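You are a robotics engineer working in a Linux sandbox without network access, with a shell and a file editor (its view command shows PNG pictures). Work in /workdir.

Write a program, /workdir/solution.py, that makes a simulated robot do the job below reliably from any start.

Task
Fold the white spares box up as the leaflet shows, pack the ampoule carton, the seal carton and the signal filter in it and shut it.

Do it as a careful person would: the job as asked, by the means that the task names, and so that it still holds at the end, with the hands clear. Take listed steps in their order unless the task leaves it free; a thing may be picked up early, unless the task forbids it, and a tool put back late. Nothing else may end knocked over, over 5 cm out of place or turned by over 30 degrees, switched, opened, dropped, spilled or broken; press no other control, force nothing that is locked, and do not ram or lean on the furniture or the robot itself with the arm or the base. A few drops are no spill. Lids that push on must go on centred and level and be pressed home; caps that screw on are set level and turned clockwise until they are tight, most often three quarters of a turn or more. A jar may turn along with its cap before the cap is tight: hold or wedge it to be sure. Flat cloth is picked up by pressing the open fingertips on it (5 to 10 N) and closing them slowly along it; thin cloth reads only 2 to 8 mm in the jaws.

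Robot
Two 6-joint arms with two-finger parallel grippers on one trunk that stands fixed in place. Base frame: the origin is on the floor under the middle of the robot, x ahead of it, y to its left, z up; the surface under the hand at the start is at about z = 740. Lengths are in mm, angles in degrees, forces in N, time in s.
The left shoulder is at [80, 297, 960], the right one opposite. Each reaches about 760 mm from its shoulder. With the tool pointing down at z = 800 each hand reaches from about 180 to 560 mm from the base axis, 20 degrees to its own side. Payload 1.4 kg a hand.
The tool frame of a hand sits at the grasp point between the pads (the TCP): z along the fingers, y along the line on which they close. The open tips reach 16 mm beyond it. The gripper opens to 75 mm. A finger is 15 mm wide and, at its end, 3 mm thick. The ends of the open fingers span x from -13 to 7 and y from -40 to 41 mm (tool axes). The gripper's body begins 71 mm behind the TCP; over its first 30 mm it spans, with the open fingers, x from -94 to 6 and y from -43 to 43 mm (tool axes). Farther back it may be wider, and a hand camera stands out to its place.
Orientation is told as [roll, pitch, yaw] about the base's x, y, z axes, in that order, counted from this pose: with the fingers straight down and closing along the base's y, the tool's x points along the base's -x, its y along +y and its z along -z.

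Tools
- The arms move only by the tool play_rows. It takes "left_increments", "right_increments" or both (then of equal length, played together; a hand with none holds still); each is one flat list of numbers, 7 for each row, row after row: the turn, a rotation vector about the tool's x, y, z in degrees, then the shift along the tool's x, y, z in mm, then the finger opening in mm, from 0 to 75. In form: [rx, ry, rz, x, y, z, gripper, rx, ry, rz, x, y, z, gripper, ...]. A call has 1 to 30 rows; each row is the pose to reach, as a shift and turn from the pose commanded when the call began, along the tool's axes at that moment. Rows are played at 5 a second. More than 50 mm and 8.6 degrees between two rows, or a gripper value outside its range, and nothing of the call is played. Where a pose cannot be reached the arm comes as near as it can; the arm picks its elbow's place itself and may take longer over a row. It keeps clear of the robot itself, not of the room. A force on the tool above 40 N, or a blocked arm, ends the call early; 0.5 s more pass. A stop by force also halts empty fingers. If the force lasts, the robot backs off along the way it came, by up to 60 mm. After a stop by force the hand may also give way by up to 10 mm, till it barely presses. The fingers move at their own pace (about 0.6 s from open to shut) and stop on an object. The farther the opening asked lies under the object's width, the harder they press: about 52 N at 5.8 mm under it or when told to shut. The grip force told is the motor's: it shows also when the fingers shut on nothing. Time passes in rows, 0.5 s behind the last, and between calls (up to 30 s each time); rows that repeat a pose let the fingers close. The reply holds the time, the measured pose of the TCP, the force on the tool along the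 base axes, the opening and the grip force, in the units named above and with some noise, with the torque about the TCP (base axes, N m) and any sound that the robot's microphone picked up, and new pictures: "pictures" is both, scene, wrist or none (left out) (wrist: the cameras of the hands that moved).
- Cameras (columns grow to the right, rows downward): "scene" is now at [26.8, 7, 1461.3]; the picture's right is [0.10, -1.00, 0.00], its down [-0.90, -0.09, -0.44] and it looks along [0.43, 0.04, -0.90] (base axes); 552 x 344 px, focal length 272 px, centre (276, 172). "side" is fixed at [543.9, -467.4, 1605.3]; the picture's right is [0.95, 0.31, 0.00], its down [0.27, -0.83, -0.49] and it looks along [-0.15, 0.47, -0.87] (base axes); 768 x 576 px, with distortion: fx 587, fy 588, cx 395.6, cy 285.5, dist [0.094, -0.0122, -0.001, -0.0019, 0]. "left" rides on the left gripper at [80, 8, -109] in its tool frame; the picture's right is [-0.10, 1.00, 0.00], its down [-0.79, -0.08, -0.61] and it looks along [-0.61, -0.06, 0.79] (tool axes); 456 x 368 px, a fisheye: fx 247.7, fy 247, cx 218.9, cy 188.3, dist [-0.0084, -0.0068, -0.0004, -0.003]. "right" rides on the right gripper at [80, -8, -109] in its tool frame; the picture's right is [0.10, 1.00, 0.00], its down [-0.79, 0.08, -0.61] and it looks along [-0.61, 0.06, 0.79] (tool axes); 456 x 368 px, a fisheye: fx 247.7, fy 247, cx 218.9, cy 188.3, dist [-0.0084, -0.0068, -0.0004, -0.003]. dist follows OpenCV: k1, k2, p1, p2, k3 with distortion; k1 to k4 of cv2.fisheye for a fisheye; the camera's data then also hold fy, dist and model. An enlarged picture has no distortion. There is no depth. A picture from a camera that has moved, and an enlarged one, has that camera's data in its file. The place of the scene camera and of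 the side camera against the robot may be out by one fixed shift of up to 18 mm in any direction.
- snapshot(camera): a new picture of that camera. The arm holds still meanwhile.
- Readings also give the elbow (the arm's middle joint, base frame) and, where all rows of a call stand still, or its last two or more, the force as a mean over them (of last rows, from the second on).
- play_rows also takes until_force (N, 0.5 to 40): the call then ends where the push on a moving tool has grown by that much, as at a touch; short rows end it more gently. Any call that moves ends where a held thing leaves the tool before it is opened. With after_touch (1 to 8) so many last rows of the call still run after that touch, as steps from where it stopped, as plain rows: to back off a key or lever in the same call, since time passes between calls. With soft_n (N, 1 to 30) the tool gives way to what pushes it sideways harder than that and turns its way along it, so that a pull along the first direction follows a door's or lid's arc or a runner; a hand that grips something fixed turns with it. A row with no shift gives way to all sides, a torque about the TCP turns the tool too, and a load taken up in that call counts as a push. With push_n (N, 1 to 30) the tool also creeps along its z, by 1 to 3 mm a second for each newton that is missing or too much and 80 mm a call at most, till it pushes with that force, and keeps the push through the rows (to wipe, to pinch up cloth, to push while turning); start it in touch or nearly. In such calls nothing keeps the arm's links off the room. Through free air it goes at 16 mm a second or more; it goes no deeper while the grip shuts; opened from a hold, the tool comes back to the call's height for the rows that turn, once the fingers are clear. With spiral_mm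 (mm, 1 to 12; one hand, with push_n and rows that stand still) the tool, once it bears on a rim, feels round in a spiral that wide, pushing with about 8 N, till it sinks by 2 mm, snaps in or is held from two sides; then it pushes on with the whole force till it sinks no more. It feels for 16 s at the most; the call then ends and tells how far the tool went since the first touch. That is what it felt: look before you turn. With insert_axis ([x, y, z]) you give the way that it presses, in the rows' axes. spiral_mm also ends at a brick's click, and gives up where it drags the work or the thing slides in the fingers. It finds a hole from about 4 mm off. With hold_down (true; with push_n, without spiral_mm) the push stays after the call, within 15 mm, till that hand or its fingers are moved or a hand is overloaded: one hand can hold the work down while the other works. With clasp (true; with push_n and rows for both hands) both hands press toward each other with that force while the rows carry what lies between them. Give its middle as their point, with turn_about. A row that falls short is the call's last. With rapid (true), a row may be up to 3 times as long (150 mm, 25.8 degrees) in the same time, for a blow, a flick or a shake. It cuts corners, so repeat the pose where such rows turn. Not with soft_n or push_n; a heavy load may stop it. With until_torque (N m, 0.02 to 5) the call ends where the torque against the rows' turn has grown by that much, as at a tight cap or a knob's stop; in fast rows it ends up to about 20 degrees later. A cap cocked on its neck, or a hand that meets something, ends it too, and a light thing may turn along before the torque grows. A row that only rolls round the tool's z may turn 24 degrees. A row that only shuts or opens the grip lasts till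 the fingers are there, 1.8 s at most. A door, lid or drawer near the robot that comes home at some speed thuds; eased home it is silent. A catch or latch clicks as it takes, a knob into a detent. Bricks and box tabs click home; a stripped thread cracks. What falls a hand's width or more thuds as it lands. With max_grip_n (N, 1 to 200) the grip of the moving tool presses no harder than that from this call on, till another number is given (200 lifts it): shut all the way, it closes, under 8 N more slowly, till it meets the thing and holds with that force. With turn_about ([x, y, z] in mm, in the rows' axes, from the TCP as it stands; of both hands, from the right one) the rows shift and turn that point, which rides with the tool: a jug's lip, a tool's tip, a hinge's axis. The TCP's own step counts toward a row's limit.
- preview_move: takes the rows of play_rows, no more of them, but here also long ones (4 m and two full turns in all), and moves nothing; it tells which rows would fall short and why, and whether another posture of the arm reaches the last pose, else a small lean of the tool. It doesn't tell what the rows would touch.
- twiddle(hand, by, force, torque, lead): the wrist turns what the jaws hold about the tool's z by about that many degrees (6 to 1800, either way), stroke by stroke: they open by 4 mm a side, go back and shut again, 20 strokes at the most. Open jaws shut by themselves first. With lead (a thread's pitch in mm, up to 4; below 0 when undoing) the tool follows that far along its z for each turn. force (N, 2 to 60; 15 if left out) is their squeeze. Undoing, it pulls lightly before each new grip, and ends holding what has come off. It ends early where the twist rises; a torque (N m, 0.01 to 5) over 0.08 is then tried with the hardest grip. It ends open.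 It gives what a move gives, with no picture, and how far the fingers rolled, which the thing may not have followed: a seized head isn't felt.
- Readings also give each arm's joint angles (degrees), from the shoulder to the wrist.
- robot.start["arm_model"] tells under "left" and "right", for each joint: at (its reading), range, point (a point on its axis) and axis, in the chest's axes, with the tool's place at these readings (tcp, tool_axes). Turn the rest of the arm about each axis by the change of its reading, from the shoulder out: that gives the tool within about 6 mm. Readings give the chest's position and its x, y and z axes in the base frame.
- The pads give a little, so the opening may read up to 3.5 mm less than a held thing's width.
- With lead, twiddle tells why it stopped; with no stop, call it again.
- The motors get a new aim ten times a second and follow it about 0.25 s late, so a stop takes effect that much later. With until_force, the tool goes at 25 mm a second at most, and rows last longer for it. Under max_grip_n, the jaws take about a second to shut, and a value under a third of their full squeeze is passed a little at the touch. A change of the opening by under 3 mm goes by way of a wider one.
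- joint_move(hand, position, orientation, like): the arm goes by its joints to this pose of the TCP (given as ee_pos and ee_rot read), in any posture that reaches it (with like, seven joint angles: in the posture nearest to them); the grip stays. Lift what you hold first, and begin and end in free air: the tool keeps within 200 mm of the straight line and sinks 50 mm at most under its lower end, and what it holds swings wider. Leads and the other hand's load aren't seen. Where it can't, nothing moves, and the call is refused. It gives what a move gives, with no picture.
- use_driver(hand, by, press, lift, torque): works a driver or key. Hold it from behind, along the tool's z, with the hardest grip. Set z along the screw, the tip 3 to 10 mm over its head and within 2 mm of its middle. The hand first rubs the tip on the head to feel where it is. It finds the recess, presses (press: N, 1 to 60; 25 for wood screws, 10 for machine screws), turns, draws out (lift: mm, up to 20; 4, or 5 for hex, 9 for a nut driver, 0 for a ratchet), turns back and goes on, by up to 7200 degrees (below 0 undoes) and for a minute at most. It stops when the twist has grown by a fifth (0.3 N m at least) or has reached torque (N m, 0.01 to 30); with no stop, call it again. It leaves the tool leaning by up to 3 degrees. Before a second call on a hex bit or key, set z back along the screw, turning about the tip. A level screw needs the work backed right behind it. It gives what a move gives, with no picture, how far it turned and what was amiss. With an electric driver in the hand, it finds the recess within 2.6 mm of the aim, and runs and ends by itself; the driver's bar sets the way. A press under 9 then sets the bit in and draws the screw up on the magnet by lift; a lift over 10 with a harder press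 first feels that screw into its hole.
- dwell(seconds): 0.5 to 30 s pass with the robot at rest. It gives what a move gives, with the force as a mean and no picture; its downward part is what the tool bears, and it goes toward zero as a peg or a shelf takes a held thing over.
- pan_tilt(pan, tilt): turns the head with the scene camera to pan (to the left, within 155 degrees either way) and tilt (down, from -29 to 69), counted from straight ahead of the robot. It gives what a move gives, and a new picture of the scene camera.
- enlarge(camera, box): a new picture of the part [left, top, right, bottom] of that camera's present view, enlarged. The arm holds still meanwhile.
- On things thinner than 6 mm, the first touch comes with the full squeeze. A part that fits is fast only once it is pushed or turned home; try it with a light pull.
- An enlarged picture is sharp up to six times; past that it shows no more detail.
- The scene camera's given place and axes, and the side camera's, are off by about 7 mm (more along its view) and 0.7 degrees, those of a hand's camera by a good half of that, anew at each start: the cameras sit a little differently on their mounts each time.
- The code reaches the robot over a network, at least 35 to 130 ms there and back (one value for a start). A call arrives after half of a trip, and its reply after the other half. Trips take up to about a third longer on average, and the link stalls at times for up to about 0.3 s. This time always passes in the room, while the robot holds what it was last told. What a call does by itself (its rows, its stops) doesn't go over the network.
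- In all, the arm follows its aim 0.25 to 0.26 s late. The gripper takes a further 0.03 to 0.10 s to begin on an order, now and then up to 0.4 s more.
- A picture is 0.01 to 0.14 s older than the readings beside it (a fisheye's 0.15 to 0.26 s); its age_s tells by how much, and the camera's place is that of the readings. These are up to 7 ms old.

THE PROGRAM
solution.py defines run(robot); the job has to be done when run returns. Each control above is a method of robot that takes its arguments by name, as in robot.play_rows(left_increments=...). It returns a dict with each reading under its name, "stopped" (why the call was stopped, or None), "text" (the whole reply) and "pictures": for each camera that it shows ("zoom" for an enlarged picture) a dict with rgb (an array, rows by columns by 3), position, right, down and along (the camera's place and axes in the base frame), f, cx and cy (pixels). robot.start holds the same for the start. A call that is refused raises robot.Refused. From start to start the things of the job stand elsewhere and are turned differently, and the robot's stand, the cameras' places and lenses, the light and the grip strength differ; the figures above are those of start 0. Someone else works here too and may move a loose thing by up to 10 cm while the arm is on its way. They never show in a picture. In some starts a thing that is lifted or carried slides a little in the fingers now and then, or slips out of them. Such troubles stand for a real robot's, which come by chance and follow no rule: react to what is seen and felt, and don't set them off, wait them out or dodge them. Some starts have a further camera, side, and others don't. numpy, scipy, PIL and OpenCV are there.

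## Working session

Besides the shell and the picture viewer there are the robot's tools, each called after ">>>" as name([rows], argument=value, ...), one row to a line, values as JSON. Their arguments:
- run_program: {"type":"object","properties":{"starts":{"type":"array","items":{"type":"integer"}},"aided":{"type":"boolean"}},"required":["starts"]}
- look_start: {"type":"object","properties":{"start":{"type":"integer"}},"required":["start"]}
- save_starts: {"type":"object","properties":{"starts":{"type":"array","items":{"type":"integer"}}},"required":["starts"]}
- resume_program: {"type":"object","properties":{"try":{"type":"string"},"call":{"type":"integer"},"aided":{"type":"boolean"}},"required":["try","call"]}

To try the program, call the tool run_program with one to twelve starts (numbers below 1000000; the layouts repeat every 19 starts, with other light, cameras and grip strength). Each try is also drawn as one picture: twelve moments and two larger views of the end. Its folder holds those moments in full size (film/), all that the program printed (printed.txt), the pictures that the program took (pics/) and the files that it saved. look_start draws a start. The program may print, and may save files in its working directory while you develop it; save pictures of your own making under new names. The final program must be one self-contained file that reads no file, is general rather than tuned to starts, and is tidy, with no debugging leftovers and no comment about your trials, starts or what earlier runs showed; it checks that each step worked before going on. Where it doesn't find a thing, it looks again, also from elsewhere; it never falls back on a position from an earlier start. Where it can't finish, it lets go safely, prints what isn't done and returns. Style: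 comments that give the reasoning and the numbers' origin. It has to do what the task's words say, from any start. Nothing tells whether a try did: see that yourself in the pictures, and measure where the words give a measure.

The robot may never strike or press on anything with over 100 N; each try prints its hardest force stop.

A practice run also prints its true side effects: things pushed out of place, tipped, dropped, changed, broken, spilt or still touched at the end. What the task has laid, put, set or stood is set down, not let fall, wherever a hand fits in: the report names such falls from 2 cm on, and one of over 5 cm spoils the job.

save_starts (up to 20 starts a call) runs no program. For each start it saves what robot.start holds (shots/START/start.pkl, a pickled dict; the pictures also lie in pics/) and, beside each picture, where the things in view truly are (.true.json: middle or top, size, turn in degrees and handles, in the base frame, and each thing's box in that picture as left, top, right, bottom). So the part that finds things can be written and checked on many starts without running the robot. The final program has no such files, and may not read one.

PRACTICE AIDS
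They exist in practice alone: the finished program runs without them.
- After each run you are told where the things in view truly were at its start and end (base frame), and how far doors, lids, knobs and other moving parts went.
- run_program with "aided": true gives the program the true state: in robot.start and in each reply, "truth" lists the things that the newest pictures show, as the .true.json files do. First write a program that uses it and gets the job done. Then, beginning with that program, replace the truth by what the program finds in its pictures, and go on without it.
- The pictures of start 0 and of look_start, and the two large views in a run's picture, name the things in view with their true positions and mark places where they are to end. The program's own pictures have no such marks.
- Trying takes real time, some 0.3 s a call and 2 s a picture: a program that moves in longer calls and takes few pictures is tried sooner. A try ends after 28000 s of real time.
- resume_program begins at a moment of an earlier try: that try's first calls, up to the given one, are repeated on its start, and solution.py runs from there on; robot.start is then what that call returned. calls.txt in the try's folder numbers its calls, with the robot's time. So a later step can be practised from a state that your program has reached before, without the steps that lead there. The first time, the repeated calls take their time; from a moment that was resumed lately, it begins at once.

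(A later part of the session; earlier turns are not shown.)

```bash
cd /workdir && for s in 39 46 57 40 45 51 41; do echo == $s; ./lv 62/$s 'MARK shut' 90 | grep -E '^(swing|tuck| clamp |clamped|pressed)' | sed -E -e 's/be\+=[0-9]* //g' -e 's/fw=[0-9]* //g' -e 's/ t1[0-9]+//' -e 's/\| [0-9]+ [-0-9]+ //' | awk '/^ clamp/{printf " C%s\n",substr($0,8); next}{printf "%s%s", (p?"\n":""), $0; p=($1!="tuck")}END{print ""}' | head -$([ $s = 39 -o $s = 41 ] && echo 14 || echo 7) | cut -c1-170; done
```

```text
== 39
clamped l [ 1.4 24.4 33.1] F [3. 1.2 0.9] g 74.9 1.1 be-=97 bw=91 lid=64 fl=57 741 y-3 t0
swing r [ 0.3 -85.3 101.8] F [ 0.7 -0.5 0.3] g 74.7 0.2 be-=96 bw=91 lid=66 fl=57 741 y-3 t0
swing r [ -0.3 -71.4 96.4] F [ 3.9 -6. -2.5] g 74.7 0.1 be-=94 bw=90 lid=66 fl=70 741 y-3 t0
swing r [ -1.3 -59. 97. ] F [ -1.2 -17.5 2.8] g 70.7 0.1 be-=95 bw=91 lid=63 fl=111 741 y-3 t0
tuck r [ 3.2 -62.2 84.1] F [ -3.3 -17.9 11.6] g 55.0 0.2 be-=106 bw=91 lid=70 fl=91 741 y-3 t0 C[ 0.8 19.8 34.5] [ 0. 14.3 1.5] [0. 0. 3.4] [ -0.1 2.2 -30. ]
tuck r [ 2.4 -64.6 70.1] F [ -2.8 -14.1 9.5] g 40.9 0.0 be-=112 bw=91 lid=73 fl=90 741 y-4 t0 C[ 2.3 16.9 39.6] [ 1.9 19.5 10.6] [ 0. 0. -18.9] [ -0.1 2.2 -30. ]
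clamped l [-1.4 24.7 28.6] F [-0.6 0.7 1. ] g 74.5 0.1 be-=94 bw=90 lid=69 fl=50 741 y-4 t0
swing r [ -0.1 -91.5 95.7] F [-0.3 -0.3 0.8] g 74.9 0.1 be-=94 bw=88 lid=72 fl=50 741 y-4 t0
swing r [ -4. -76.2 90.8] F [-1.1 -0.9 -0.4] g 70.6 0.0 be-=94 bw=87 lid=71 fl=59 741 y-4 t0
swing r [ -3.3 -58.9 94.2] F [ -4.8 -12.8 2. ] g 70.7 1.4 be-=91 bw=90 lid=64 fl=116 741 y-4 t0
tuck r [ -0.5 -61.2 80.6] F [ -3.2 -16.9 10.2] g 54.8 0.1 be-=98 bw=91 lid=71 fl=99 741 y-4 t0 C[-0.6 19.6 33.6] [ 0.5 14.6 2.7] [0. 0. 8.3] [ -0.1 0.8 -30. ]
tuck r [ -0.8 -62.1 66.5] F [ -2.1 -10.9 5.5] g 40.9 0.1 be-=99 bw=91 lid=80 fl=97 743 y-4 t1 C[-5.1 21.5 32.7] [-5.9 14.6 -2.3] [ 0. 0. 26.7] [ -0.1 0.8 -30. ]
pressed r [ -0.6 -65.5 45.1] F [-0.5 0.9 2.4] g 0.1 38.1 be-=89 bw=88 lid=94 fl=85 741 y-4 t0
== 46
clamped l [ 0.2 22.1 35.7] F [-1.2 0.7 2.8] g 74.4 0.7 be-=102 bw=91 lid=61 fl=63 741 y-1 t0
swing r [ -0.6 -81.7 109.3] F [-0.6 -1.1 1.1] g 75.0 0.0 be-=96 bw=91 lid=63 fl=63 741 y-1 t0
swing r [ -1.2 -69.4 104.4] F [ 0.7 -3.5 0.1] g 75.0 0.1 be-=94 bw=90 lid=63 fl=80 741 y-1 t0
swing r [ 2.6 -59.2 102.3] F [ -0.4 -17.1 4.9] g 70.7 0.1 be-=96 bw=91 lid=62 fl=107 741 y-1 t0
tuck r [ 5.8 -65.5 89.3] F [ -3.2 -20.8 13.1] g 55.4 0.1 be-=111 bw=91 lid=67 fl=88 741 y-1 t0 C[ 2.4 18.7 36.4] [ 1.4 14.8 8.9] [ 0. 0. -3.4] [ 0. 1.5 -30. ]
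tuck r [ 4.2 -66.7 75.6] F [ -2.3 -15.7 10.8] g 40.5 0.0 be-=111 bw=91 lid=74 fl=83 741 y-1 t0 C[ 0.7 18.2 35.7] [-1.9 17. 6.7] [ 0. 0. -1.3] [ 0. 1.5 -30. ]
clamped l [ 0.4 24.5 29.9] F [ 0.3 -0.3 0.8] g 74.6 0.2 be-=94 bw=91 lid=67 fl=63 741 y-1 t0
== 57
clamped r [-0.2 21.5 35.6] F [0.1 1.3 2.7] g 74.8 1.1 be-=102 bw=91 lid=60 fl=65 741 y180 t0
swing l [ -0.2 -80.1 104.9] F [-3.3 -1.8 -2.5] g 75.0 0.0 be-=96 bw=91 lid=62 fl=65 741 y180 t0
swing l [ 1. -69. 103.] F [ 0. -3. -1.1] g 74.9 0.1 be-=94 bw=91 lid=62 fl=81 741 y180 t0
swing l [ -0.4 -58.8 103.5] F [ 1.2 -18.2 7.1] g 70.5 0.0 be-=98 bw=91 lid=60 fl=102 741 y180 t0
tuck l [ -3.1 -64.1 90.5] F [ 1.9 -15.1 10.5] g 55.2 0.0 be-=107 bw=91 lid=68 fl=83 741 y180 t0 C[ 0.3 18.7 34.8] [ 0.3 15.3 5. ] [0. 0. 0.3] [ -0.5 -1.1 -30. ]
tuck l [ -2.4 -65.6 76.6] F [ 1.5 -11.3 10.1] g 40.6 0.1 be-=107 bw=91 lid=76 fl=72 741 y180 t0 C[-0.3 17.4 33.8] [ 0.2 13.7 0.1] [ 0. 0. 10.8] [ -0.5 -1.1 -30. ]
clamped r [ 3.6 25.7 28.9] F [3.1 1.4 2.1] g 74.7 0.0 be-=94 bw=88 lid=69 fl=65 741 y-179 t0
== 40
clamped l [-0.6 21.8 34.5] F [-0.8 1.5 1.8] g 74.9 0.3 be-=101 bw=91 lid=63 fl=55 741 y-1 t0
swing r [ -1. -84.8 96.4] F [ 2.2 -3.6 -1.6] g 75.1 0.0 be-=95 bw=91 lid=66 fl=55 741 y-1 t0
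swing r [ -1.2 -72.6 91.5] F [ 2.9 -4.3 -1.5] g 75.1 0.0 be-=94 bw=90 lid=65 fl=82 741 y-1 t0
swing r [ -3.1 -59. 91.7] F [ -1.9 -15.3 3. ] g 70.8 0.1 be-=96 bw=91 lid=63 fl=114 741 y-1 t0
tuck r [ -1.2 -61.9 78.6] F [ -5. -15.3 10.1] g 55.2 0.1 be-=108 bw=91 lid=70 fl=105 741 y-1 t0 C[-6.4 18.9 35.7] [-1.1 16. 5.3] [0. 0. 3.6] [ -1.7 2.2 -30. ]
tuck r [ 0.1 -63.6 64.9] F [ -2.3 -13.5 8.8] g 40.7 0.1 be-=108 bw=91 lid=78 fl=98 741 y-1 t0 C[-5.7 18.3 34.5] [-0.9 14.7 2.7] [0. 0. 9.7] [ -1.7 2.2 -30. ]
pressed r [ 0.6 -65.3 45.6] F [-0.3 0.1 0.2] g 0.0 40.4 be-=90 bw=88 lid=94 fl=86 741 y-1 t0
== 45
clamped l [-4.8 25.3 30.3] F [-5.8 2. 2. ] g 74.8 0.6 be-=97 bw=91 lid=64 fl=61 741 y0 t0
swing r [ 0.4 -86.3 100.5] F [ 0.5 -0.8 1.7] g 74.7 0.0 be-=95 bw=91 lid=66 fl=61 741 y0 t0
swing r [ -1.1 -72.2 97.7] F [-1.9 -0.7 2.5] g 74.7 0.1 be-=94 bw=90 lid=66 fl=74 741 y0 t0
swing r [ -0.2 -57.3 97.4] F [ -4.1 -10.4 3.8] g 71.1 0.4 be-=94 bw=91 lid=64 fl=113 741 y1 t0
tuck r [ 3.3 -58.7 79.5] F [ -5.1 -14.4 12.2] g 55.3 0.1 be-=100 bw=91 lid=71 fl=99 741 y2 t0 C[-2.1 21.4 32.3] [ 1.1 14.3 1.1] [ 0. 0. 13.8] [ 1.3 1.2 -30. ]
tuck r [ 2.4 -60.9 61. ] F [ -0.9 -12.3 5.2] g 40.9 0.1 be-=103 bw=91 lid=76 fl=101 745 y2 t2 C[-4.1 19.1 37.6] [-0.5 14.7 4.3] [0. 0. 7.5] [ 1.3 1.2 -30. ]
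pressed r [ -0.1 -63.1 46.9] F [0.6 1. 2.4] g 0.0 39.7 be-=92 bw=88 lid=94 fl=86 741 y2 t0
== 51
clamped l [-3.9 22.8 26. ] F [-0.6 1. 1.6] g 74.8 0.0 be-=99 bw=91 lid=70 fl=60 741 y0 t0
swing r [ 0.3 -91.5 90.5] F [-1.4 -0.7 1.3] g 68.8 0.0 be-=94 bw=91 lid=70 fl=60 741 y0 t0
swing r [ -0.2 -77. 87.9] F [ 0.1 -4. 2.4] g 64.1 0.0 be-=94 bw=91 lid=69 fl=72 741 y0 t0
swing r [ 0.1 -60.7 94.4] F [ 3. -16.3 -0.7] g 70.9 1.0 be-=94 bw=91 lid=66 fl=119 742 y1 t0
tuck r [ 0.9 -64.1 80.3] F [ -5. -17. 7.6] g 55.5 0.1 be-=106 bw=91 lid=69 fl=105 741 y1 t0 C[-4. 13.4 34.4] [-1.6 13.7 2.3] [0. 0. 5.6] [ 0.3 0.6 -30. ]
tuck r [ 2.6 -66.6 63.3] F [ -1.5 -14.7 6.2] g 39.6 0.1 be-=108 bw=91 lid=76 fl=101 743 y2 t1 C[-4.6 11.2 36.7] [-0.8 15.1 3.6] [0. 0. 1.1] [ 0.3 0.6 -30. ]
pressed r [ -0.3 -64.6 45.6] F [2. 0.1 2.7] g 0.0 40.3 be-=90 bw=88 lid=94 fl=85 741 y2 t0
== 41
clamped l [-1.8 23.8 33.4] F [-0.7 1.8 1. ] g 74.8 0.1 be-=100 bw=91 lid=63 fl=65 741 y-1 t0
swing r [ -0.1 -86.5 99.8] F [-1.1 -0.6 1.9] g 74.7 0.1 be-=96 bw=91 lid=64 fl=65 741 y-1 t0
swing r [ -0.4 -72.9 94.8] F [ 3.1 -3.7 -2. ] g 74.7 0.1 be-=95 bw=91 lid=64 fl=80 741 y-1 t0
swing r [ 0.5 -60.1 93.5] F [ -0.9 -15.1 4.2] g 70.9 0.7 be-=96 bw=91 lid=61 fl=110 741 y0 t0
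tuck r [ 3.2 -63.2 79.6] F [ -4.2 -18. 11.7] g 55.5 0.0 be-=110 bw=91 lid=68 fl=101 741 y0 t0 C[-2.3 18. 35.1] [-0.6 14.9 5.8] [0. 0. 2.] [ -0. 0.1 -30. ]
tuck r [ 2.1 -65.5 64.8] F [ -3.3 -14.3 9.6] g 39.8 0.1 be-=112 bw=91 lid=73 fl=97 743 y0 t1 C[-2.7 15.9 39.1] [-1.6 18.6 8.9] [ 0. 0. -11.6] [ -0. 0.1 -30. ]
pressed r [ 5.4 -32.2 82.1] F [-1.4 -4.3 22.6] g 0.1 42.6 be-=89 bw=86 lid=80 fl=88 741 y-1 t0
pressed r [-34.8 -29.8 79.7] F [ 0.6 -4.6 24. ] g 0.1 42.5 be-=89 bw=86 lid=80 fl=88 741 y-5 t0
pressed r [ 47.6 -36.3 78.1] F [-1.6 -2.6 19.1] g 0.1 42.8 be-=89 bw=86 lid=80 fl=89 741 y1 t0
pressed r [ 8.1 -31.7 82.5] F [-0.8 -4.4 23.9] g 0.1 42.3 lid=80 fl=88 741 y-3 t0
pressed r [-40.6 -28. 77.1] F [-0.9 -4.8 23.9] g 0.1 43.0 bw=86 lid=80 fl=88 741 y-4 t0
pressed r [ 50.4 -41.2 74.2] F [-1.3 -3.1 20.3] g 0.1 42.7 bw=86 lid=80 fl=89 741 y-4 t0
pressed r [ 6.6 -32.4 83.2] F [-1.3 -4.8 25.1] g 0.1 42.4 lid=80 fl=88 741 y-5 t0
pressed r [-42.1 -31.1 79.6] F [-0.7 -5.1 26.6] g 0.1 42.7 lid=80 fl=88 741 y-5 t0
```

```bash
cd /workdir; ls; wc -l src/*.py
```

```text
e1.py
ed.py
exp.py
exp_ear.py
exp_pinch.py
geo.py
l2
l3
l4
ld.py
lg
lg2
lib.py
lv
mk
mont.py
old
pics
rect.py
rg.py
ri.py
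runs
rv.py
sheet.py
shots
sm
solution.py
src
start0
summ.py
sv.py
sv2.py
t.py
t2.py
t3.py
t_a.py
t_b.py
t_cal.py
t_pv.py
t_ramp.py
t_sv.py
t_wig.py
   330 src/arm.py
   140 src/box.py
    92 src/dev.py
   186 src/find.py
   194 src/fold.py
   190 src/job.py
    60 src/kin.py
   259 src/move.py
   269 src/see.py
   409 src/steps.py
  2129 total
```

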